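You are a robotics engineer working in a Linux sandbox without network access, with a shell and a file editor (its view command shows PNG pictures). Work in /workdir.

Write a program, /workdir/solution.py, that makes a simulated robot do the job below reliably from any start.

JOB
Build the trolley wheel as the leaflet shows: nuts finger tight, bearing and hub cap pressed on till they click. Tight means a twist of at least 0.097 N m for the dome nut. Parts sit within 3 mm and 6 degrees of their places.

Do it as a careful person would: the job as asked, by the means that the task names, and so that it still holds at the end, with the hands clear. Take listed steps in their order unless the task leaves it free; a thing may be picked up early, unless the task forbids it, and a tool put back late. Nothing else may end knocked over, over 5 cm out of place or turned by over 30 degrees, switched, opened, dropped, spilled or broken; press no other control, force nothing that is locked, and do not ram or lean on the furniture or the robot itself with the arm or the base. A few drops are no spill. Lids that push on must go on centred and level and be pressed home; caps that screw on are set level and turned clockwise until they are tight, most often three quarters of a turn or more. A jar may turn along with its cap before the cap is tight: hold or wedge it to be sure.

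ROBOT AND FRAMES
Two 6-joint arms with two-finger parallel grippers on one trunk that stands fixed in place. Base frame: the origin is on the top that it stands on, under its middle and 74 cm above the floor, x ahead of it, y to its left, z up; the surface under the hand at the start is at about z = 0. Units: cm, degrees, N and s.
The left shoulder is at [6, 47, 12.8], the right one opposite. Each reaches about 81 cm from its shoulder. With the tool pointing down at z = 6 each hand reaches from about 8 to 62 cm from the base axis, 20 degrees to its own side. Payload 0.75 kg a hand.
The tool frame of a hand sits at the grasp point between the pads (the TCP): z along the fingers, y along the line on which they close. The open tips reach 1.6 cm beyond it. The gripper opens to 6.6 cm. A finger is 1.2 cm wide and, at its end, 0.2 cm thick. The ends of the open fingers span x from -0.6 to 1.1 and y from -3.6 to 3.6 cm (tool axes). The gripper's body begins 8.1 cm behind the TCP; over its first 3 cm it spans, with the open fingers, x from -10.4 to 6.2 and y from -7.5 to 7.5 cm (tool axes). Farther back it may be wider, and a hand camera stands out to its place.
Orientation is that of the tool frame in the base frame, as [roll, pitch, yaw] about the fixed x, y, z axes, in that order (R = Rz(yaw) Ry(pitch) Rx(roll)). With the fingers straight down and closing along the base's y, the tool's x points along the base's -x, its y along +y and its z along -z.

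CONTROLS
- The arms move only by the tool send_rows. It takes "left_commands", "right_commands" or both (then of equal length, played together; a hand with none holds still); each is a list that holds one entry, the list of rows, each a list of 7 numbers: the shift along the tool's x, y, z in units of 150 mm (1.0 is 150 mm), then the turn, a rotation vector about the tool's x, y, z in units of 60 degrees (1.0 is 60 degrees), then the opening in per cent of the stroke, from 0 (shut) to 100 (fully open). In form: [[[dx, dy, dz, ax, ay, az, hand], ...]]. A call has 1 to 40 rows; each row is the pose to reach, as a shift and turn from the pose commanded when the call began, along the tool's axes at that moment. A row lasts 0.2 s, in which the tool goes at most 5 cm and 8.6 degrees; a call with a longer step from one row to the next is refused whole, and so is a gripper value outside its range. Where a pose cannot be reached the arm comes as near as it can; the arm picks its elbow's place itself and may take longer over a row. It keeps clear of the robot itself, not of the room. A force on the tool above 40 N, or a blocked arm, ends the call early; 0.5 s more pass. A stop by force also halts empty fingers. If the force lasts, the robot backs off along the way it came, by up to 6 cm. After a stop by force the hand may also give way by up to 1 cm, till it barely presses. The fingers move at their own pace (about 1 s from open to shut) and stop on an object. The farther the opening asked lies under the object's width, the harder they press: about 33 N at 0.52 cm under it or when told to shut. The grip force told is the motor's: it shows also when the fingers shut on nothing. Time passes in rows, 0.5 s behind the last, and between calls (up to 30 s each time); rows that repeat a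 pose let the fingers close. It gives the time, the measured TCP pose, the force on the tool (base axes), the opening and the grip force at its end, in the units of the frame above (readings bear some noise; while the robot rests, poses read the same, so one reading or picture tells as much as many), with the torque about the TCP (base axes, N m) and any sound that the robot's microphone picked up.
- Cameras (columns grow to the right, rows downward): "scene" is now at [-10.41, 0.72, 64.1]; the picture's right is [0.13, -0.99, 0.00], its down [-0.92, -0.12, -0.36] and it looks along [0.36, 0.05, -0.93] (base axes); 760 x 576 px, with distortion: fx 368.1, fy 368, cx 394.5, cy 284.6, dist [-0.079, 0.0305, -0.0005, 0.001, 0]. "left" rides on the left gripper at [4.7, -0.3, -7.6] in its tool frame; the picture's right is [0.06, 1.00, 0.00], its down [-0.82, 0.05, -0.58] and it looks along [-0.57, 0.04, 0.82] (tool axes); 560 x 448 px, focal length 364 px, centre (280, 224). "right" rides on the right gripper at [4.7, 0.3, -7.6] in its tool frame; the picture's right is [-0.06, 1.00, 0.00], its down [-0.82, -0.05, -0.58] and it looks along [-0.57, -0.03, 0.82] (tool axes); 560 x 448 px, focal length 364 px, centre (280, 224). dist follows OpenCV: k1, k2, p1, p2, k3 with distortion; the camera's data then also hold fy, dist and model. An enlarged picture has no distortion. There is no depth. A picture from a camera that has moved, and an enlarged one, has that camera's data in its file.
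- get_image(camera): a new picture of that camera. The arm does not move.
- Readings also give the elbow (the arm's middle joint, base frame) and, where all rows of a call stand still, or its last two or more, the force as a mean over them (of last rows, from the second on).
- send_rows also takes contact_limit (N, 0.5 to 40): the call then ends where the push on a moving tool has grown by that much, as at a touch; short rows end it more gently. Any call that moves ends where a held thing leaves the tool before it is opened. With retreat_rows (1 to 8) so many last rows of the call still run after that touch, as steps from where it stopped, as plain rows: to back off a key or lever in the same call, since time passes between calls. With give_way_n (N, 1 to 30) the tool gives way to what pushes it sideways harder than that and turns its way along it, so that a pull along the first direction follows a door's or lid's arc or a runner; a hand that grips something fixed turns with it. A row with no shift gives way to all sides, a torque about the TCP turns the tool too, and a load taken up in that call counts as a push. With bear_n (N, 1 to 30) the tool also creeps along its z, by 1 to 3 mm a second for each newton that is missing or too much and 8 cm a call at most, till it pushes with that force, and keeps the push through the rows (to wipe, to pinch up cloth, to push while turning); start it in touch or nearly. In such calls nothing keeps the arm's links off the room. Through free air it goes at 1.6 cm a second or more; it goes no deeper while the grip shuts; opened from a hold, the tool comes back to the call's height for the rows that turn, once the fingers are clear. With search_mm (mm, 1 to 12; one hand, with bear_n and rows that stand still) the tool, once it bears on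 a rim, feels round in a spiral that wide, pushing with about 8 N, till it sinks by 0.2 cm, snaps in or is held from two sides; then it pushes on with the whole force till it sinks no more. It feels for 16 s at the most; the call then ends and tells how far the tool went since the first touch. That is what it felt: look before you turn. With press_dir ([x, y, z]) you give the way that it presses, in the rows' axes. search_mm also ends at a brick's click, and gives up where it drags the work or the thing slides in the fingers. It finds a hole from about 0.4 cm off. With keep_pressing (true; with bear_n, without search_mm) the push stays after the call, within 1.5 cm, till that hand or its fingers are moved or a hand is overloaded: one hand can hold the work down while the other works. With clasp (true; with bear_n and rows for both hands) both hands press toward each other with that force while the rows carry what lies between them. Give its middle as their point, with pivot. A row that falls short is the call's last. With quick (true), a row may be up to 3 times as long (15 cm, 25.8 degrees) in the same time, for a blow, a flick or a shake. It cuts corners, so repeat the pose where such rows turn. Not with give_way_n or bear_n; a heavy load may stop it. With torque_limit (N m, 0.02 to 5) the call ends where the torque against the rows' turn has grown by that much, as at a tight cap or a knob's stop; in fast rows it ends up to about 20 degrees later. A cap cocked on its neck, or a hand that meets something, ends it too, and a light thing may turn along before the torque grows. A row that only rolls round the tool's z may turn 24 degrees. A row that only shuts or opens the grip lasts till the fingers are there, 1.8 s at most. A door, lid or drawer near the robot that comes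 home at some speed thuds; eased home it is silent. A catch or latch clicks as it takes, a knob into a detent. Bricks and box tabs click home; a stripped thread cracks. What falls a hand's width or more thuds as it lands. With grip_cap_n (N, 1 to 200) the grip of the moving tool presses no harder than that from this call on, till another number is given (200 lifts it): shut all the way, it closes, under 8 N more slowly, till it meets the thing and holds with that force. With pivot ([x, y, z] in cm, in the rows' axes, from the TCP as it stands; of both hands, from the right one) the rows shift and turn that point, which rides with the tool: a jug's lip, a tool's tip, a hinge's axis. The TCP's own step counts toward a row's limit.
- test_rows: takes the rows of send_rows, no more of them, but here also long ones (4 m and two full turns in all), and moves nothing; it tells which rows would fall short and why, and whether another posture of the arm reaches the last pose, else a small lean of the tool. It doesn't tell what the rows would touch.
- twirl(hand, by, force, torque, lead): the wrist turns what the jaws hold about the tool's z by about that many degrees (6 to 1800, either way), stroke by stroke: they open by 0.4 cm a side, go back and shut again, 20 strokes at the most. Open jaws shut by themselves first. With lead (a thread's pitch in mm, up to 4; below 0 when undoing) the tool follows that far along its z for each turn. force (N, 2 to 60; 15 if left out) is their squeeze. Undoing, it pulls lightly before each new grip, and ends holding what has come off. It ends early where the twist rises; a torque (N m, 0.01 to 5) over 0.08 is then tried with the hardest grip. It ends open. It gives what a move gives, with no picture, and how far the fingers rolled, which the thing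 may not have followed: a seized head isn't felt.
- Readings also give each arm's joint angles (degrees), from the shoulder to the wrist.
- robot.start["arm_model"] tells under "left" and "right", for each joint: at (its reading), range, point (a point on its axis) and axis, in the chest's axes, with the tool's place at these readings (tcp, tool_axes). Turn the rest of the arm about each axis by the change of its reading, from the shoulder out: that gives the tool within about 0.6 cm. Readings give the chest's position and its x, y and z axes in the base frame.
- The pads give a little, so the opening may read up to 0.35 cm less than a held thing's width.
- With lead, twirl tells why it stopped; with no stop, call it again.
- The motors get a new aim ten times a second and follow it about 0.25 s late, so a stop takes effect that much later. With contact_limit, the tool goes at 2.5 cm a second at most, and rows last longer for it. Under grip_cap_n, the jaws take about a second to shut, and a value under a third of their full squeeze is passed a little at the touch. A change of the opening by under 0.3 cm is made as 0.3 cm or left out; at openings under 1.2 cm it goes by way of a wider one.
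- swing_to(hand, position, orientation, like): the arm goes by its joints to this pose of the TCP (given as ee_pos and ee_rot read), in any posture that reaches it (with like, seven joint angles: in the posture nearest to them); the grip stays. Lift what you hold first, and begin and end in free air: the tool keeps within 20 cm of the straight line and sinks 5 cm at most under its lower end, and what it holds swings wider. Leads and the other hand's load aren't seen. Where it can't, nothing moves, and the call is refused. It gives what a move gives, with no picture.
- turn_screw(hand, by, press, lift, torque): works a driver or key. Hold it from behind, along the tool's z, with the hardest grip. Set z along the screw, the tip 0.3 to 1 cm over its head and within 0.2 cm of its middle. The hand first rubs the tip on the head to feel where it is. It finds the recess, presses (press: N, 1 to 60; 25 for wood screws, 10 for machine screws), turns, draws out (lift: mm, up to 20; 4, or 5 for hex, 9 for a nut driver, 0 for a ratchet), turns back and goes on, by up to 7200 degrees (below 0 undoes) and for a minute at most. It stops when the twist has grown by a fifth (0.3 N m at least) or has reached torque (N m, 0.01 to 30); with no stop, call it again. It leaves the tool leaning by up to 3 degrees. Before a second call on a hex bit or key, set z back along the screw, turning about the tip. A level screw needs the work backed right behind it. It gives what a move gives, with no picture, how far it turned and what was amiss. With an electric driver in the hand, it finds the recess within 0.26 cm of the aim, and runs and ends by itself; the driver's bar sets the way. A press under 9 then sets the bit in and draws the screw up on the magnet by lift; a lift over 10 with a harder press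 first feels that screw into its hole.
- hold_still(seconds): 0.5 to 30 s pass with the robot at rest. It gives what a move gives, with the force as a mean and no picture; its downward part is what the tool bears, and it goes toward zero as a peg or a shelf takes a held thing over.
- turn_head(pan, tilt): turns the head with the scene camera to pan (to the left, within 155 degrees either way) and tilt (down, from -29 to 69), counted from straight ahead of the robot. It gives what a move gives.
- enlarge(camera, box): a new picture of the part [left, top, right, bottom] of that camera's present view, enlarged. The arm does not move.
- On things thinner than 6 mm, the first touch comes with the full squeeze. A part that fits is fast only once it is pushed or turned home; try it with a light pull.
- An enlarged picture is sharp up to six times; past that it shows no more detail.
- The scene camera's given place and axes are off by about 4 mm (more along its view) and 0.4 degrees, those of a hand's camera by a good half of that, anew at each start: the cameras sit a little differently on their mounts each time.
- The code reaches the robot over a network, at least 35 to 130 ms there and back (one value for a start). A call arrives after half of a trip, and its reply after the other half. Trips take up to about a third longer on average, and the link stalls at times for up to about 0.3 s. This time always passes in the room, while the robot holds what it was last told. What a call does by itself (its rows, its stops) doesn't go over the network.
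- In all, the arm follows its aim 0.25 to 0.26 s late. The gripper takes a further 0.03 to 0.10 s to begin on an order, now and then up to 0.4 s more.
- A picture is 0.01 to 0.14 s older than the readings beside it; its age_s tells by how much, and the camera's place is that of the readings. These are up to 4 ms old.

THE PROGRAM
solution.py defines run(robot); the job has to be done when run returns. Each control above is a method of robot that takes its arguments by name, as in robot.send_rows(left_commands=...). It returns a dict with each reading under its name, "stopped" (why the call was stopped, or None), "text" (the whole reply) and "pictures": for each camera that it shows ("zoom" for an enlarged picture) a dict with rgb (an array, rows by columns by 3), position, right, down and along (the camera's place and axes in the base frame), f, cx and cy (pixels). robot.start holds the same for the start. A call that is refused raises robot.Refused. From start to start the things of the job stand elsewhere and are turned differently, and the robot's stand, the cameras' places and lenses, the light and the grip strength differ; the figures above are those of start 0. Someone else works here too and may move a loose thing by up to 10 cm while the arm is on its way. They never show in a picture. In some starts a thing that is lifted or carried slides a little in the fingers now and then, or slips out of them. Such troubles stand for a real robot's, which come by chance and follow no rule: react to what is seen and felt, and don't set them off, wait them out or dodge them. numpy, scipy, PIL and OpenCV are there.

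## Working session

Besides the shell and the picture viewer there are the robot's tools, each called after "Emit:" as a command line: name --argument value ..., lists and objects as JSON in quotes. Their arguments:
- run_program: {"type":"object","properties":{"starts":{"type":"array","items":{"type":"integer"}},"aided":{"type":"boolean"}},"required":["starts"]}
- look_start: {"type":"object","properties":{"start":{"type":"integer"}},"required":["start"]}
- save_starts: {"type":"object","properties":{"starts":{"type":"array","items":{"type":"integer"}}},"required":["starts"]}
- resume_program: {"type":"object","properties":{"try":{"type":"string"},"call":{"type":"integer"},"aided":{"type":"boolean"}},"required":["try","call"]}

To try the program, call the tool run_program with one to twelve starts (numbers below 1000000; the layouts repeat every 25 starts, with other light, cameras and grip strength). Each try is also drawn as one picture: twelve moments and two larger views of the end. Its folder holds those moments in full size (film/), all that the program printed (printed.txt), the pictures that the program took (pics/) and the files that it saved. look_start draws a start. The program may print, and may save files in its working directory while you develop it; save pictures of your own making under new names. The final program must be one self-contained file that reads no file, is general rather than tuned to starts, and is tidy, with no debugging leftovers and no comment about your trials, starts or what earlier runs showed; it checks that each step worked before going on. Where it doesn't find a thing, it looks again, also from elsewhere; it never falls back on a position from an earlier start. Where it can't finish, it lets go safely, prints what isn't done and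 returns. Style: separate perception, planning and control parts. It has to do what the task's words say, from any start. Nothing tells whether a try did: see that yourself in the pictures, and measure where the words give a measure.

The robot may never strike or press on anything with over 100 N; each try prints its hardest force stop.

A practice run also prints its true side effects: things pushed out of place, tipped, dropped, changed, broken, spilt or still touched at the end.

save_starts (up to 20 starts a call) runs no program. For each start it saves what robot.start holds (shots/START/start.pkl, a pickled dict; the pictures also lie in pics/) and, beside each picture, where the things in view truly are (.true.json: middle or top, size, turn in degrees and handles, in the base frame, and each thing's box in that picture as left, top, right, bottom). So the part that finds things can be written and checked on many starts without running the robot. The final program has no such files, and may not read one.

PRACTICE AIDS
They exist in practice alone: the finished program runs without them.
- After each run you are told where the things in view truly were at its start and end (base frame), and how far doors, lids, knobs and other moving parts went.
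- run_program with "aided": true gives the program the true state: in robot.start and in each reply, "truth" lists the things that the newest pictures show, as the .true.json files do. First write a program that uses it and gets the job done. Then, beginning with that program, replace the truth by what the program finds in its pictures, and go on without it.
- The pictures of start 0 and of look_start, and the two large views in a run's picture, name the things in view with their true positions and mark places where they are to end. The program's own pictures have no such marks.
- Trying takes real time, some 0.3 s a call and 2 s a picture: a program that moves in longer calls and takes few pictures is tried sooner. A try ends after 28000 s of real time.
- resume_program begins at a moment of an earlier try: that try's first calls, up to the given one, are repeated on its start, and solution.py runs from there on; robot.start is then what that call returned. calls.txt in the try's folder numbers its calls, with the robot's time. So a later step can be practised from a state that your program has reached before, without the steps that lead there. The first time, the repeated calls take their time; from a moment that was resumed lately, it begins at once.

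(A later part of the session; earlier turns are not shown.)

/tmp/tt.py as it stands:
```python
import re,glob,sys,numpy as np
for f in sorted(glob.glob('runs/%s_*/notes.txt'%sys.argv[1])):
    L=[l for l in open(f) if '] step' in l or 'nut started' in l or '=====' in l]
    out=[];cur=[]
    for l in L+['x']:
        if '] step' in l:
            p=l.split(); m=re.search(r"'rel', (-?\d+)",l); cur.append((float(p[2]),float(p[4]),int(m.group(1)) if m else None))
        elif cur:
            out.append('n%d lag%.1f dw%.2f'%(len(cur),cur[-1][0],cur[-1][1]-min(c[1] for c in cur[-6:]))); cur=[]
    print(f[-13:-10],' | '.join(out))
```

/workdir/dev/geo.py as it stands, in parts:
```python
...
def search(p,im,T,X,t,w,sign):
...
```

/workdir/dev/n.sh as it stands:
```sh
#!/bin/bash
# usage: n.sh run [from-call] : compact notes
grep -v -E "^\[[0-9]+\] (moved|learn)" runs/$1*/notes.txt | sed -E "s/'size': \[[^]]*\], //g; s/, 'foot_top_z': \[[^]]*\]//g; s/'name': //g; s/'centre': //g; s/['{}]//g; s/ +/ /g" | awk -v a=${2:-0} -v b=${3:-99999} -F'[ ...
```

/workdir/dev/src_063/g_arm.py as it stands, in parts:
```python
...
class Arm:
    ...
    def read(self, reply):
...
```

```bash
cd /workdir && cat src/g_arm.py
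```

```text
# ======================================================================================
# Control: moving an arm whose joints are soft and stick
# ======================================================================================
FULL_OPENING = 6.6
TIP = 1.58                    # the fingertips lie this far beyond the tool's origin
MAST = np.array([-4.0, 0.0])  # where the mast passes the height of a travelling gripper
MAST_ROOM, BASE_ROOM = 17.0, 20.0
LEAST_BEND = np.radians(30)
JOINT_STIFFNESS = np.array([4.0, 5.5])  # of shoulder and elbow, in N m per degree


class Failure(Exception):
    """A step that could not be done."""


class WheelLost(Failure):
    """The wheel has to be found anew."""


def take_picture(robot, camera, box=None):
    if box is None:
        return Picture(robot.get_image(camera=camera)["pictures"][camera])
    return Picture(robot.enlarge(camera=camera, box=box)["pictures"]["zoom"])


def straight(start, goal, pace):
    """Poses on the straight way to `goal`, at most `pace` cm and 6 degrees apart."""
    step = difference(goal, start)
    count = int(np.ceil(max(np.linalg.norm(step[:3]) / pace, np.degrees(np.linalg.norm(step[3:])) / 6, 0.5)))
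    return [pose(start[:3, 3] + step[:3] * k / count, turn(step[3:] * k / count) @ start[:3, :3])
            for k in range(1, count + 1)]


def away_from(position, centre, room):
    away = position[:2] - centre[:2]
    return np.r_[centre[:2] + away * max(1.0, room / np.linalg.norm(away)), position[2]]


def through(corners, pace):
    path = []
    for before, after in zip(corners, corners[1:]):
        if np.abs(difference(after, before)).max() > 1e-3:
            path += straight(before, after, pace)
    return path or corners[-1:]


class Arm:
    """One arm. Its goals are true poses of the tool; it turns them into commands that allow for the
    calibration and for how far each joint trails its command in either direction."""

    def __init__(self, robot, side):
        start = robot.start
        self.robot, self.side = robot, side
        self.chain = Chain(start["arm_model"][side], pose(start["chest position"], np.transpose(start["chest axes"])))
        self.shoulder = self.chain.points[1]
        self.clockwise = np.sign(self.chain.axes[5] @ self.chain.tool[:3, 2])
        self.lens = Picture(start["pictures"][side])
        self.told_mount = inverse(self.chain.tool) @ self.lens.camera
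        self.calibration = Calibration(self.chain, self.told_mount)
        self.camera_fit = 0.75    # how well the fingers' edges matched when the camera's mount was last set
        self.extra_trail = {1: np.zeros(6), -1: np.zeros(6)}
        self.opening = FULL_OPENING
        self.aim = None           # the commanded joint angles; None when the robot has changed them
        self.clicked = False      # whether a click was heard since this was last cleared
        self.read(start)

    # ---- readings ----
    def read(self, reply):
        self.width = reply[self.side + "_width"]
        self.clicked |= bool(re.search("heard.*(snap|click)", reply["text"]))
        joints = np.radians(reply[self.side + "_joint angles"])[self.chain.used]
        rotation = Rotation.from_euler("xyz", reply[self.side + "_ee_rot"], degrees=True).as_matrix()
        angles = self.chain.solve(pose(reply[self.side + "_ee_pos"], rotation), joints)
        self.angles = joints if angles is None else angles
        return reply

    @property
    def tool(self):
        return self.calibration.tool(self.angles)

    @property
    def rolled(self):
        """How far the last joint is turned, in degrees, clockwise as seen along the fingers."""
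        return self.clockwise * float(np.degrees(self.angles[5]))

    def bearing(self, position):
        return heading(np.asarray(position)[:2] - self.shoulder[:2])

    def reach(self, position):
        return flat_distance(position, self.shoulder)

    def fit_camera(self):
        """Finds how the camera sits on the hand, from a picture of the open fingers."""
        fit = fit_fingers(take_picture(self.robot, self.side), self.told_mount, self.width)
        note("fingers", self.side, fit.share, difference(inverse(fit.place), self.told_mount))
        if fit.share > self.camera_fit:
            self.calibration.given_mount, self.camera_fit = inverse(fit.place), fit.share

    def look(self, box=None):
        """A picture from the hand's camera, or a box of it enlarged, with its true pose and the fingers masked."""
        if self.camera_fit < 0.85 and self.width > FULL_OPENING - 0.2:
            self.fit_camera()
        picture = take_picture(self.robot, self.side, box)
        angles = self.chain.solve(picture.camera @ inverse(self.told_mount), self.angles)
        self.angles = self.angles if angles is None else angles
        picture.camera, picture.aim_error = self.tool @ self.calibration.mount(), 1.5
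        hide_fingers(picture, self.calibration.mount(), self.width)
        return picture

    def look_at(self, point, radius):
        self.lens.camera = self.tool @ self.calibration.mount()
        return self.look(self.lens.box_round(point, radius))

    def viewpoint(self, target, facing, distance, pitch=0.0, angle=20.0):
        """The tool's pose from which the camera has `target` at a distance, `angle` degrees off the fingers."""
        rotation = pointing_down((0, 0, 0), facing, pitch)[:3, :3]
        return pose(target - rotation @ (self.told_mount[:3, 3] + distance * turn_y(-angle) @ UP), rotation)

    # ---- commands ----
    def trail(self, angles, way):
        """How far each joint's command must lead it while it turns in the direction `way`."""
        reach = self.reach(self.chain.forward(angles)[:3, 3])
        usual = ([0.2, 0.6 - 0.017 * reach, 0.1, 0.1, 0.1, 0.2] if way > 0 else
                 [-0.2, -0.05 * reach, -0.65, -0.1, -0.22, -0.2])
        return np.radians(usual) + self.extra_trail[way]

    def lead(self, force=None):
        """How far the command must lead each joint for the hand to bear down with a force. With none, it is
        the middle of the joints' play, where the hand stays and presses on nothing."""
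        lead = (self.trail(self.angles, 1) + self.trail(self.angles, -1)) / 2
        if force is not None:
            torques = -self.chain.jacobian(self.angles)[2, 1:3] * force / 100
            lead[1:3] = self.trail(self.angles, 1)[1:3] + np.radians(torques / JOINT_STIFFNESS)
        return lead

    def rows(self, aims, opening):
        """Rows that lead through the given commanded joint angles."""
        start = self.chain.forward(self.aim)
        poses = [self.chain.forward(aim) for aim in aims]
        return [self.row(inverse(start) @ each, opening) for each in poses]

    @staticmethod
    def row(step, opening):
        return [*map(float, step[:3, 3] / 15), *map(float, np.degrees(rotvec_of(step[:3, :3])) / 60),
                float(np.clip(100 * opening / FULL_OPENING, 0, 100))]

    def send(self, rows, **options):
        return self.read(self.robot.send_rows(**{self.side + "_commands": [rows]}, **options))

    def command(self, aims, **options):
        """Leads the joints' command through the given angles. Gives the robot's reply."""
        reply = self.send(self.rows(aims, self.opening), **options)
        self.aim = None if "short" in reply["text"] else self.angles if reply["stopped"] else aims[-1]
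        return reply

    def take_command(self):
        """Gives the arm a known command where it stands, but with a straight elbow bent, as that could fold
        either way. Only for free air."""
        aim = self.angles + self.lead() + max(0.0, LEAST_BEND - self.angles[2]) * np.array([0, -0.53, 1, 0, -0.47, 0])
        goal = self.chain.forward(aim)
        orientation = Rotation.from_matrix(goal[:3, :3]).as_euler("xyz", degrees=True)
        like = np.zeros(7)
        like[self.chain.used] = np.degrees(aim)
        try:
            self.read(self.robot.swing_to(hand=self.side, position=goal[:3, 3].tolist(),
                                          orientation=orientation.tolist(), like=like.tolist()))
        except self.robot.Refused:
            self.read(self.robot.hold_still(seconds=0.5))
        self.aim = aim

    def plan(self, path):
        """The joint angles along a path of true poses, or None where one is out of reach."""
        if self.aim is None:
            self.take_command()
        angles, result = self.angles, []
        for goal in path:
            angles = self.calibration.angles_for(goal, angles)
            if angles is None or np.any(angles < self.chain.low + 0.05) or np.any(angles > self.chain.high - 0.05):
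                return None
            result.append(angles)
        return result

    def follow(self, path, opening=None, free=True, **options):
        """Moves through a list of true poses, one row each. `free` says that nothing is touched on
        the way, so that the move tells how far the joints trail, unless it ends with the wrist straight."""
        self.opening = self.opening if opening is None else opening
        targets = self.plan(path)
        if targets is None:
            raise Failure("a pose is out of the %s arm's reach" % self.side)
        aims, before = [], self.angles
        lead = self.aim - self.angles
        last_run = np.zeros(6)  # how far each joint has turned since it last reversed
        for target in targets:
            step = target - before
            wanted = np.where(step > 0, self.trail(target, 1), self.trail(target, -1))
            change = (wanted - lead) * np.minimum(1, np.abs(step) / np.radians(0.08))
            lead = lead + change
            last_run = np.where(last_run * step > 0, last_run + step, np.where(np.abs(step) > 2e-4, step, last_run))
            if np.abs(change).max() > np.radians(0.5):
                aims.append(before + lead)
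            aims.append(target + lead)
            before = target
        aims = self.within_row_limits(aims) + aims[-1:]
        for first in range(0, len(aims), 20):
            reply = self.command(aims[first:first + 20], **options)
            if reply["stopped"] or self.aim is None:
                note("force", reply[self.side + "_force"], np.degrees(np.array(aims[first:first + 20]) - self.angles)[:8])
                raise Failure("the %s arm was stopped: %s" % (self.side, reply["stopped"] or "it fell short"))
        note("moved", self.side, self.tool[:3, 3], difference(self.tool, path[-1])[:3], np.degrees(self.aim - self.angles), np.degrees(last_run))
        if free and abs(self.angles[4]) > np.radians(12):
            for way in (1, -1):
                error = self.aim - self.angles - self.trail(self.angles, way)
                self.extra_trail[way] += 0.5 * np.clip(error, -0.02, 0.02) * (last_run * way > np.radians(0.25))

    def within_row_limits(self, aims):
        result, before = [], self.aim
        for aim in aims:
            step = difference(self.chain.forward(aim), self.chain.forward(before))
            count = int(np.ceil(max(np.linalg.norm(step[:3]) / 4.5, np.degrees(np.linalg.norm(step[3:])) / 8, 0.5)))
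            result += [before + (aim - before) * k / count for k in range(1, count + 1)]
            before = aim
        return result

    def can_follow(self, path, opening, then=()):
        """Whether a path, and some further poses near its end, are in reach and clear of the robot itself."""
        targets = self.plan(path + list(then))
        if targets is None:
            return False
        picked = np.unique(np.r_[np.linspace(0, len(path) - 1, 30).round(), len(path):len(targets)].astype(int))
        rows = self.rows([targets[k] for k in picked], opening)
        try:
            reply = self.robot.test_rows(**{self.side + "_commands": [rows]})
        except self.robot.Refused:
            return False
        return "every row is in reach" in reply["text"]

    def move(self, goal, pace=2.5, **options):
        self.follow(straight(self.tool, goal, pace), **options)

    def lift(self, height, pace=1.0, **options):
        self.move(raised(self.tool, height), pace, **options)

    def lower(self, goal, force):
        """Comes down to `goal` in short steps, but only till the hand bears on something with a force."""
        for step in straight(self.tool, goal, 0.4):
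            self.follow([step], free=False)
            if self.aim[1] - self.angles[1] > self.lead(force)[1]:
                note("touched down", difference(goal, self.tool))
                break

    def creep(self, goal):
        """Moves towards `goal` as far as the robot lets the hand near its own body."""
        with contextlib.suppress(Failure):
            self.move(goal, 0.1, free=False)

    def settle(self, goal, tolerance=0.06, run_up=1.5, tries=6):
        """Comes to rest at `goal`, taking a run-up from above as often as the joints stick short of it."""
        side = np.cross(UP, direction(self.bearing(goal[:3, 3])))
        start = pose(run_up * (UP + 0.25 * side - 0.2 * np.cross(side, UP))) @ goal
        for _ in range(tries):
            self.move(start)
            self.follow(straight(start, goal, 0.5))
            miss = difference(self.tool, goal)
            if np.linalg.norm(miss[:2]) < tolerance and abs(miss[2]) < 2.5 * tolerance:
                break

    def in_the_open(self, position):
        return away_from(away_from(position, MAST, MAST_ROOM), self.shoulder, BASE_ROOM)

    def route(self, goal, height):
        """A way to `goal`: up to `height`, across, clear of the mast and the arm's base, then down."""
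        start = self.tool
        if flat_distance(start[:3, 3], goal[:3, 3]) < 6 and min(start[2, 3], goal[2, 3]) > height - 6 \
                and np.linalg.norm(difference(goal, start)[3:]) < np.radians(45):
            return straight(start, goal, 2.5)
        ends = [pose(np.r_[end[:2, 3], max(end[2, 3], height)], end[:3, :3]) for end in (start, goal)]
        places = [self.in_the_open(end[:3, 3]) for end in ends]
        twists = [wrap(facing_of(end) - self.bearing(end[:3, 3])) for end in ends]
        leans = [rotvec_of(turn_z(-facing_of(end)) @ end[:3, :3] @ np.diag([-1.0, 1.0, -1.0])) for end in ends]
        count = int(np.ceil(max(np.linalg.norm(places[1] - places[0]) / 2.5, abs(twists[1] - twists[0]) / 6, 1)))
        corners = [start, ends[0]]
        for share in np.arange(count + 1) / count:
            place, twist, lean = (first + share * (last - first) for first, last in (places, twists, leans))
            place = self.in_the_open(place)
            corners.append(pose(place, turn_z(self.bearing(place) + twist) @ turn(lean) @ np.diag([-1.0, 1.0, -1.0])))
        return through(corners + [ends[1], goal], 3.0)

    def travel(self, goal, height=15.0, **options):
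        self.follow(self.route(goal, height), **options)

    # ---- fingers and forces ----
    def grip(self, opening, **options):
        """Opens or shuts the fingers where the hand is."""
        self.opening = opening
        self.send([self.row(np.eye(4), opening)] * 2, **options)

    def holds(self, width):
        return self.opening == 0 and width - 0.45 < self.width < width + 0.3

    def back_off(self, distance):
        """Draws the hand back along its fingers, whatever its command has become."""
        count = int(np.ceil(distance))
        self.send([self.row(pose(-UP * distance * k / count), self.opening) for k in range(1, count + 1)])
        self.aim = None

    def let_go(self):
        """Lowers the hand till it touches, opens it and draws it back."""
        down = self.tool[:3, :3].T @ -UP * max(self.tool[2, 3] - TIP, 0.0)
        self.send([self.row(pose(down * k / 30), self.opening) for k in range(1, 31)], contact_limit=8)
        self.grip(FULL_OPENING)
        self.back_off(10)

    def seek(self, force, width):
        """Bears down and feels round in a spiral till what it holds sinks in."""
        self.send([self.row(np.eye(4), self.opening)] * 10, bear_n=force, search_mm=10 * width)
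        self.aim = None

    def over(self, anchor):
        """The pose `anchor`, but at the hand's present height and roll."""
        roll = turn_z(facing_of(self.tool) - facing_of(anchor))
        return pose(np.r_[anchor[:2, 3], self.tool[2, 3]], roll @ anchor[:3, :3])

    def angles_over(self, anchor):
        angles = self.calibration.angles_for(self.over(anchor), self.angles)
        if angles is None or self.aim is None:
            raise Failure("the %s hand has lost its place" % self.side)
        return angles

    def bear(self, anchor, force=None):
        """Presses straight down over `anchor`; with no force, lets up. Gives the robot's reply."""
        goal = self.angles_over(anchor) + self.lead(force)
        aims = self.within_row_limits([(self.aim + goal) / 2, goal])
        return self.command(aims + aims[-1:] * (1 if force is None else 3))

    def roll(self, anchor, degrees, pace, force=None):
        """Turns the hand clockwise about its fingers by `pace` degrees a row, bearing down with a force or none.
        Gives how many degrees the wrist then lags behind its command."""
        start = self.angles_over(anchor) + self.lead(force)
        start[5] = self.aim[5]
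        count, stroke = int(np.ceil(abs(degrees) / pace)), np.eye(6)[5] * np.radians(degrees) * self.clockwise
        aims = self.within_row_limits([start]) + [start + stroke * k / count for k in range(1, count + 1)]
        reply = self.command(aims + aims[-1:])
        if self.aim is None or reply["stopped"]:
            raise Failure("the %s hand could not turn: %s" % (self.side, reply["stopped"] or "it fell short"))
        return abs(np.degrees(self.aim[5] - self.angles[5]))
```

```bash
cd /workdir && cat > /tmp/ts.py <<'E'
import re,glob,sys,numpy as np,pickle
nuts=[]
for f in sorted(glob.glob('runs/0[3-6]*_*/notes.txt')):
    cur=None
    for l in open(f):
        m=re.search(r"'rel', (-?\d+)",l)
        if 'nut started' in l and m:
            cur=dict(run=f.split('/')[1],start=int(m.group(1)),steps=[],strokes=[],regr=[]); nuts.append(cur)
        elif '] step' in l and cur is not None and m:
            p=l.split(); cur['steps'].append((float(p[2]),float(p[3]),float(p[4]),float(p[5]),(cur['start']-int(m.group(1)))%360))
        elif '] stroke' in l and cur is not None and m:
            p=l.split(); cur['strokes'].append(float(p[5]))
        elif '] regrip' in l and cur is not None:
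            cur['regr'].append(len(cur['steps']))
        elif '=====' in l: cur=None
nuts=[n for n in nuts if n['steps']]
pickle.dump(nuts,open('/tmp/nuts.pkl','wb'))
from collections import Counter
by={}
for n in nuts: by.setdefault(n['run'][:3],[]).append(n['steps'][-1][4])
for k,v in by.items(): print(k,len(v),sorted(v))
E
python3 /tmp/ts.py
```

```text
059 44 [109, 188, 189, 189, 190, 190, 190, 191, 191, 191, 191, 192, 192, 192, 192, 193, 193, 193, 193, 194, 194, 194, 194, 194, 195, 195, 195, 195, 195, 195, 195, 195, 195, 195, 196, 196, 196, 197, 197, 198, 198, 198, 199, 200]
061 16 [190, 191, 192, 192, 192, 193, 193, 193, 194, 194, 194, 194, 194, 194, 195, 196]
063 48 [158, 188, 188, 189, 189, 191, 191, 191, 191, 191, 192, 192, 192, 192, 193, 193, 193, 193, 193, 193, 193, 193, 193, 193, 193, 194, 194, 194, 194, 194, 195, 195, 195, 195, 195, 195, 195, 195, 196, 196, 196, 196, 197, 197, 197, 198, 199, 209]
```

```bash
cd /workdir && cat > /tmp/ts2.py <<'E'
import re,glob,sys,numpy as np,pickle
from collections import Counter
nuts=[]
for f in sorted(glob.glob('runs/0[3-6]*_*/notes.txt')):
    cur=None
    for l in open(f):
        m=re.search(r"'rel', (-?\d+)",l)
        if 'nut started' in l:
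            cur=dict(run=f.split('/')[1],start=int(m.group(1)) if m else None,steps=[],strokes=[],regr=[]); nuts.append(cur)
        elif '] step' in l and cur is not None:
            p=l.split()
            try: cur['steps'].append((float(p[2]),float(p[3]),float(p[4]),(cur['start']-int(m.group(1)))%360 if m and cur['start'] is not None else None))
            except Exception as e: pass
        elif '] stroke' in l and cur is not None:
            p=l.split()
            try: cur['strokes'].append(float(p[5]))
            except Exception: pass
        elif '] regrip' in l and cur is not None:
            cur['regr'].append(len(cur['steps']))
        elif '=====' in l: cur=None
nuts=[n for n in nuts if n['steps']]
pickle.dump(nuts,open('/tmp/nuts.pkl','wb'))
by={}
for n in nuts: by.setdefault(n['run'][:3],[]).append(len(n['steps']))
for k,v in by.items(): print(k,len(v),sorted(Counter(v).items()))
print('stroke widths',Counter(w for n in nuts for w in n['strokes']))
for n in nuts:
    if len(n['steps'])<8 or len(n['steps'])>10: print(n['run'],n['strokes'][-3:],n['regr'][-3:],[s[:3] for s in n['steps']])
E
python3 /tmp/ts2.py | cut -c1-420; grep -o '"[a-z]*_width": [0-9.]*' -r runs/063_start360/calls.txt | head -3; head -c 1500 runs/063_start360/calls.txt; ls runs/063_start360
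```

```text
059 44 [(1, 1), (8, 4), (9, 32), (10, 7)]
061 16 [(9, 16)]
063 48 [(5, 1), (8, 4), (9, 40), (10, 3)]
stroke widths Counter({1.22: 765, 1.21: 116, 1.23: 55, 1.2: 23})
059_start343 [1.21, 1.21, 1.21] [0, 0, 0] [(0.39, 0.33, 1.25)]
063_start360 [1.21, 1.21, 1.21] [0, 0, 0] [(0.24, 0.37, 1.21), (0.6, 0.4, 1.21), (0.22, 0.4, 1.21), (0.49, 0.39, 1.21), (0.33, 0.38, 1.23)]
1 0.8 s swing_to
2 2.6 s send_rows
3 3.3 s swing_to
4 6.1 s send_rows
5 6.2 s get_image
6 6.3 s test_rows
7 10.9 s send_rows
8 11.9 s send_rows
9 11.9 s get_image
10 12.5 s get_image
11 17.1 s send_rows
12 18.1 s send_rows
13 18.2 s test_rows
14 22.8 s send_rows
15 24.5 s send_rows
16 24.6 s get_image
17 25.1 s enlarge
18 26.6 s test_rows
19 27.9 s send_rows
20 28.0 s enlarge
21 29.3 s test_rows
22 31.9 s send_rows
23 31.9 s enlarge
24 37.8 s send_rows
25 39.1 s send_rows
26 39.2 s test_rows
27 43.9 s send_rows
28 46.0 s send_rows
29 46.1 s enlarge
30 47.6 s test_rows
31 51.2 s send_rows
32 51.2 s enlarge
33 57.1 s send_rows
34 58.7 s send_rows
35 58.8 s get_image
36 58.9 s test_rows
37 63.5 s send_rows
38 64.7 s send_rows
39 64.8 s get_image
40 64.9 s enlarge
41 64.9 s enlarge
42 65.0 s enlarge
43 65.1 s enlarge
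44 65.1 s enlarge
45 65.2 s enlarge
46 65.3 s enlarge
47 65.3 s enlarge
48 65.4 s enlarge
49 65.5 s enlarge
50 65.5 s enlarge
51 73.4 s send_rows
52 74.6 s send_rows
53 74.7 s test_rows
54 79.3 s send_rows
55 80.2 s send_rows
56 80.3 s get_image
57 80.4 s enlarge
58 80.5 s enlarge
59 80.6 s enlarge
60 80.6 s enlarge
61 80.7 s enlarge
62 80.8 s enlarge
63 80.8 s enlarge
64 80.9 s enlarge
65 81.0 s enlarge
66 81.0 s enlarge
67 88.7 s send_rows
68 90.1 s send_rows
69 90.2 s test_rows
70 94.8 s send_rows
71 97.3 s send_rows
72 97.4 s get_image
73 97.5 s enlarge
74 97.5 s enlarge
75 97.6 s enlarge
76 97.7 s enlarge
77 97.8 s enlarge
78 97.8 s enlarge
79 97.9 s enlarge
80 calls.txt
ck.pkl
film
film.png
keep.pkl
notes.txt
pics
printed.txt
solution.py
```

```bash
cd /workdir && ls runs | cut -c1-3 | sort | uniq -c | tr '\n' ' '; echo; for r in 039 050 055 056 057 058; do ls -d runs/${r}_* 2>/dev/null | head -1; ls $(ls -d runs/${r}_* 2>/dev/null| head -1) | tr '\n' ' '; echo; done; df -h /workdir | tail -1; grep -c step runs/057_*/notes.txt | head -3
```

```text
      1 002       1 003       2 004       2 005       1 006       1 007       1 008       1 009       3 010       2 011       3 012       1 013       1 014       1 015       1 016       1 017       1 018      12 019       4 020       3 022       1 023       1 024       1 025       1 026       1 027      12 028       9 029      12 030      12 031       8 032      12 033      12 034       1 035      12 036       6 037       2 038      12 039       4 040       1 041       1 042       1 043       1 044       1 045       1 046       1 047       7 048       1 049       1 050      12 051       1 052      10 053      10 054      12 055      12 056      12 057       6 058      12 059       4 060       6 061       6 062      12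 063 
runs/039_start12
calls.txt film film.png pics printed.txt solution.py 
runs/050_start214
calls.txt ck.pkl film film.png keep.pkl notes.txt pics printed.txt solution.py 
runs/055_start15
calls.txt ck.pkl film film.png keep.pkl notes.txt pics printed.txt solution.py 
runs/056_start307
calls.txt ck.pkl film film.png keep.pkl notes.txt pics printed.txt solution.py 
runs/057_start325
calls.txt ck.pkl film film.png keep.pkl notes.txt pics printed.txt solution.py 
runs/058_start203
calls.txt ck.pkl film film.png keep.pkl notes.txt pics printed.txt solution.py 
/dev/vda        252G   23G   59G  28% /
runs/057_start325/notes.txt:36
runs/057_start326/notes.txt:36
runs/057_start327/notes.txt:36
```

```bash
cd /workdir && cat > /tmp/ts3.py <<'E'
import pickle,numpy as np
nuts=pickle.load(open('/tmp/nuts.pkl','rb'))
rows=[]
for n in nuts:
    base=min(s[2] for s in n['steps'])
    for k,s in enumerate(n['steps']):
        rows.append((s[3],s[0],s[2]-base,s[2],k==len(n['steps'])-1))
rows=np.array(rows,float)
for a in range(90,215,5):
    r=rows[(rows[:,0]>=a)&(rows[:,0]<a+5)]
    if len(r): print(a,len(r),'lag %.2f sd %.2f min %.2f max %.2f'%(r[:,1].mean(),r[:,1].std(),r[:,1].min(),r[:,1].max()),'dw',dict(zip(*np.unique(r[:,2].round(2),return_counts=True))),'ended',int(r[:,4].sum()))
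E
python3 /tmp/ts3.py | sed 's/np.float64//g; s/np.int64//g'; W=200 dev/n.sh 059_start343 405 420;  W=200 dev/n.sh 063_start360 445 470
```

```text
100 1 lag 0.28 sd 0.00 min 0.28 max 0.28 dw {(0.0): (1)} ended 0
105 90 lag 0.39 sd 0.17 min 0.04 max 0.85 dw {(0.0): (89), (0.01): (1)} ended 1
110 17 lag 0.37 sd 0.14 min 0.11 max 0.64 dw {(0.0): (17)} ended 0
115 44 lag 0.40 sd 0.19 min 0.00 max 0.83 dw {(0.0): (43), (0.01): (1)} ended 0
120 63 lag 0.39 sd 0.16 min 0.09 max 0.76 dw {(0.0): (63)} ended 0
125 8 lag 0.40 sd 0.16 min 0.11 max 0.70 dw {(0.0): (8)} ended 0
130 94 lag 0.38 sd 0.17 min 0.03 max 0.75 dw {(0.0): (93), (0.01): (1)} ended 0
135 5 lag 0.47 sd 0.16 min 0.18 max 0.61 dw {(0.0): (5)} ended 0
140 71 lag 0.43 sd 0.18 min 0.05 max 0.94 dw {(0.0): (69), (0.01): (1), (0.02): (1)} ended 0
145 36 lag 0.37 sd 0.16 min 0.05 max 0.65 dw {(0.0): (35), (0.01): (1)} ended 0
150 24 lag 0.39 sd 0.19 min 0.01 max 0.75 dw {(0.0): (24)} ended 0
155 81 lag 0.39 sd 0.19 min 0.02 max 0.89 dw {(0.0): (77), (0.01): (3), (0.02): (1)} ended 1
160 2 lag 0.46 sd 0.08 min 0.38 max 0.53 dw {(0.0): (2)} ended 0
165 87 lag 0.36 sd 0.19 min 0.00 max 0.81 dw {(0.0): (85), (0.01): (2)} ended 0
170 19 lag 0.41 sd 0.15 min 0.11 max 0.80 dw {(0.0): (18), (0.01): (1)} ended 0
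175 49 lag 0.46 sd 0.21 min 0.00 max 1.00 dw {(0.0): (48), (0.01): (1)} ended 0
180 57 lag 0.48 sd 0.17 min 0.04 max 0.84 dw {(0.0): (56), (0.01): (1)} ended 0
185 80 lag 0.98 sd 0.19 min 0.46 max 1.44 dw {(0.0): (68), (0.01): (5), (0.02): (2), (0.03): (2), (0.04): (2), (0.08): (1)} ended 7
190 86 lag 1.11 sd 0.24 min 0.31 max 1.68 dw {(0.0): (26), (0.01): (1), (0.02): (5), (0.03): (10), (0.04): (18), (0.05): (11), (0.06): (6), (0.07): (4), (0.08): (5)} ended 59
195 45 lag 1.30 sd 0.24 min 0.68 max 1.70 dw {(0.0): (6), (0.01): (1), (0.02): (9), (0.03): (8), (0.04): (9), (0.05): (2), (0.07): (2), (0.08): (2), (0.09): (1), (0.1): (1), (0.11): (4)} ended 38
200 2 lag 1.02 sd 0.24 min 0.78 max 1.26 dw {(0.0): (1), (0.09): (1)} ended 1
205 1 lag 0.96 sd 0.00 min 0.96 max 0.96 dw {(0.03): (1)} ended 1
[405] stroke 301 0.08 0.42 1.21 (nut, [19.3, 3.5, 6.2], 0, rel, 107, wheel, [20.8, -0.1], -67.0)
[408] regrip -0.02 [-0.18 0. ] 0.03
[410] stroke 236 0.0 0.33 1.21 (nut, [19.3, 3.6, 6.1], 0, rel, -127, wheel, [20.8, 0.0], -68.0)
[413] regrip 0.12 [-0.12 -0.01] 0.1
[415] step 0.39 0.33 1.25 32.5 (nut, [19.3, 3.6, 6.1], 0, rel, -139, wheel, [20.8, 0.0], -68.0)
[419] chose 0.0 [19.62 -0.2 13.67] 0.34 0.0
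[446] regrip 0.04 [-0.02 -0.09] 0.02
[448] stroke 110 0.0 0.37 1.21 (nut, [19.3, -1.1, 6.1], 0, rel, 143, wheel, [17.0, -4.2], -36.0)
[451] regrip 0.06 [-0.08 -0.08] 0.22
[453] step 0.24 0.37 1.21 29.1 (nut, [19.3, -1.1, 6.1], 0, rel, 132, wheel, [17.0, -4.2], -36.0)
[454] step 0.6 0.4 1.21 28.8 (nut, [19.3, -1.1, 6.1], 0, rel, 120, wheel, [17.0, -4.3], -36.0)
[455] step 0.22 0.4 1.21 28.8 (nut, [19.3, -1.1, 6.1], 0, rel, 107, wheel, [17.0, -4.3], -36.0)
[456] step 0.49 0.39 1.21 29.0 (nut, [19.3, -1.1, 6.1], 0, rel, 96, wheel, [17.0, -4.3], -36.0)
[457] step 0.33 0.38 1.23 29.1 (nut, [19.3, -1.1, 6.1], 0, rel, 83, wheel, [17.0, -4.3], -36.0)
[461] chose 0.0 [18.65 -4.67 13.74] 0.35 0.0
[463] locate wheel 0.99 217 [17.08 -4.28 0.01] -36.41 0.08
[464] height dome nut 0.76 38 0.08 0.01 0.02
[464] (nut, [19.3, -1.1, 6.1], 0, rel, 83, wheel, [17.0, -4.3], -36.0)
[464] ===== the dome nuts
[465] chose 0.01 [ 0.02 -17.21 9.96] 0.51 0.0
[467] locate lying dome nut 0.33 22 [ 1.32 -15.61 -0.11] -10.83 0.01
[468] locate dome nut 0.7 58 [ 1. -15.55 -0.02] 25.43 0.03
[469] chose 0.15 [ 1. -15.56 1.85] -13.61 0.0
```

```bash
cd /workdir && for r in 033 034 036 037 048 051 053 054 055 056 057 058 060 062; do python3 /tmp/tt.py $r 2>/dev/null | sed "s/^/$r /"; done > /tmp/all.txt; wc -l /tmp/all.txt; grep -o "n[0-9]* " /tmp/all.txt | sort | uniq -c; grep -E "n([1-7]|1[1-9]|2[0-9]) " /tmp/all.txt | cut -c1-200
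```

```text
133 /tmp/all.txt
      1 n1 
     35 n10 
      1 n11 
      1 n13 
      6 n14 
      1 n15 
      3 n19 
      3 n2 
      1 n3 
      2 n6 
      1 n7 
     33 n8 
    233 n9 
033 153 n9 lag1.2 dw0.04 | n9 lag1.2 dw0.07 | n19 lag1.4 dw0.07 | n9 lag0.9 dw0.04
033 154 n9 lag1.0 dw0.02 | n8 lag1.1 dw0.02 | n2 lag0.4 dw0.02 | n9 lag1.0 dw0.04
033 156 n9 lag0.9 dw0.05 | n9 lag1.1 dw0.08 | n14 lag1.1 dw0.05
033 160 n9 lag1.5 dw0.04 | n8 lag1.1 dw0.04 | n19 lag1.2 dw0.04 | n9 lag1.2 dw0.04
034 176 n7 lag0.3 dw0.04 | n10 lag1.0 dw0.08 | n9 lag1.1 dw0.04 | n2 lag0.0 dw0.04
034 177 n10 lag1.2 dw0.07 | n9 lag1.2 dw0.07 | n10 lag0.9 dw0.05 | n6 lag0.4 dw0.00
036 200 n9 lag1.1 dw0.05 | n8 lag0.7 dw0.02 | n3 lag0.3 dw0.02 | n9 lag1.2 dw0.03
036 201 n9 lag1.1 dw0.02 | n9 lag1.2 dw0.02 | n13 lag1.0 dw0.03 | n9 lag1.2 dw0.02
051 220 n14 lag1.1 dw0.02 | n8 lag1.0 dw0.02 | n9 lag1.4 dw0.03 | n9 lag0.7 dw0.03
051 223 n8 lag1.1 dw0.03 | n9 lag1.1 dw0.03 | n19 lag1.1 dw0.03 | n9 lag1.1 dw0.03
055 t15 n9 lag1.6 dw0.04 | n14 lag1.1 dw0.04 | n8 lag1.2 dw0.04 | n9 lag1.5 dw0.04
055 t19 n9 lag1.2 dw0.06 | n8 lag0.9 dw0.03 | n2 lag0.5 dw0.03 | n8 lag1.0 dw0.03
055 203 n9 lag1.1 dw0.03 | n14 lag1.1 dw0.03 | n9 lag1.1 dw0.04 | n9 lag1.6 dw0.03
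055 304 n10 lag1.0 dw0.06 | n9 lag1.4 dw0.02 | n10 lag1.4 dw0.09 | n11 lag1.4 dw0.04
055 305 n9 lag0.8 dw0.02 | n9 lag1.1 dw0.04 | n9 lag1.1 dw0.04 | n14 lag1.2 dw0.05
055 306 n9 lag1.0 dw0.02 | n6 lag0.5 dw0.02 | n9 lag0.9 dw0.06 | n9 lag1.1 dw0.06
056 318 n9 lag1.0 dw0.06 | n9 lag1.1 dw0.07 | n1 lag0.2 dw0.00 | n9 lag1.1 dw0.03
056 322 n14 lag1.4 dw0.02 | n9 lag1.5 dw0.02 | n9 lag1.3 dw0.02 | n9 lag1.6 dw0.02
057 331 n15 lag1.1 dw0.11 | n9 lag1.3 dw0.03 | n10 lag1.1 dw0.09 | n9 lag1.2 dw0.03
```

```bash
cd /workdir && cat > /tmp/tf.py <<'E'
import re,glob,sys,numpy as np
allw=[]
for f in sorted(glob.glob('runs/0[3-6]*_*/notes.txt')):
    L=open(f).read().split('\n')
    cur=[];prev=[]
    for i,l in enumerate(L):
        if '] stroke' in l: prev.append(l.split()[5])
        if '] step' in l: cur.append(i)
        elif cur and ('=====' in l or 'nut down' in l):
            S=[L[k].split()[2:6] for k in cur]
            allw.append((f,S))
            if len(cur)<8: print(f.split('/')[1],'strokes',prev[-8:],'\n    ',' | '.join(' '.join(s) for s in S))
            cur=[];prev=[]
print(len(allw))
# width changes well before the end
from collections import Counter
c=Counter()
for f,S in allw:
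    try: w=[float(s[2]) for s in S]
    except: continue
    if len(w)>=8:
        for a,b in zip(w[:-3],w[1:-2]): c[round(b-a,2)]+=1
print(sorted(c.items()))
E
python3 /tmp/tf.py | cut -c1-250
```

```text
031_start103 strokes ['1.22', '1.22', '1.22', '1.22', '1.22', '1.22', '1.22', '1.22'] 
     0.3 0.37 1.2 33.2 | 0.5 0.36 1.2 32.6 | 0.58 0.37 1.2 33.0 | 0.08 0.36 1.2 33.3 | 0.06 0.36 1.2 32.8 | 0.21 0.35 1.2 32.7 | 0.44 0.29 1.22 32.8
033_start154 strokes ['1.21', '1.21', '1.21', '1.21', '1.21', '1.21', '1.21', '1.21'] 
     0.2 0.3 1.21 31.9 | 0.37 0.32 1.23 32.2
034_start176 strokes ['1.2', '1.2', '1.2', '1.2', '1.2', '1.2', '1.2'] 
     0.14 0.29 1.2 32.5 | 0.35 0.28 1.2 33.2 | 0.7 0.16 1.2 33.1 | 0.55 0.14 1.2 32.9 | 0.51 0.14 1.2 32.7 | 0.47 0.14 1.2 32.9 | 0.27 0.13 1.24 32.8
034_start176 strokes ['1.2', '1.2', '1.2', '1.2', '1.2', '1.2', '1.2', '1.2'] 
     0.24 0.41 1.2 33.3 | 0.01 0.42 1.24 33.5
036_start200 strokes ['1.2', '1.2', '1.22', '1.22', '1.22', '1.2', '1.2'] 
     0.11 0.32 1.22 32.7 | 0.2 0.3 1.2 32.8 | 0.32 0.29 1.22 32.8
055_start19 strokes ['1.24', '1.24', '1.21', '1.24', '1.24', '1.21', '1.21', '1.24'] 
     0.5 0.31 1.21 26.8 | 0.49 0.45 1.24 26.6
055_start306 strokes ['1.21', '1.22', '1.22', '1.22', '1.22', '1.22', '1.22'] 
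     0.26 0.39 1.22 33.0 | 0.46 0.37 1.22 32.5 | 0.22 0.37 1.22 33.8 | 0.55 0.37 1.22 33.0 | 0.55 0.36 1.22 33.4 | 0.49 0.35 1.24 32.5
056_start318 strokes ['1.22', '1.22', '1.22', '1.22', '1.21', '1.22', '1.22', '1.21'] 
     0.25 0.37 1.24 32.7
059_start343 strokes ['1.21', '1.21', '1.21', '1.21', '1.21', '1.21', '1.21'] 
     0.39 0.33 1.25 32.5
063_start360 strokes ['1.23', '1.23', '1.21', '1.23', '1.21', '1.21', '1.21', '1.21'] 
     0.24 0.37 1.21 29.1 | 0.6 0.4 1.21 28.8 | 0.22 0.4 1.21 28.8 | 0.49 0.39 1.21 29.0 | 0.33 0.38 1.23 29.1
487
[(-0.12, 1), (-0.11, 1), (-0.09, 1), (-0.06, 1), (-0.04, 2), (-0.03, 3), (-0.02, 3), (-0.01, 15), (0.0, 2923), (0.01, 13), (0.02, 1), (0.07, 1)]
```

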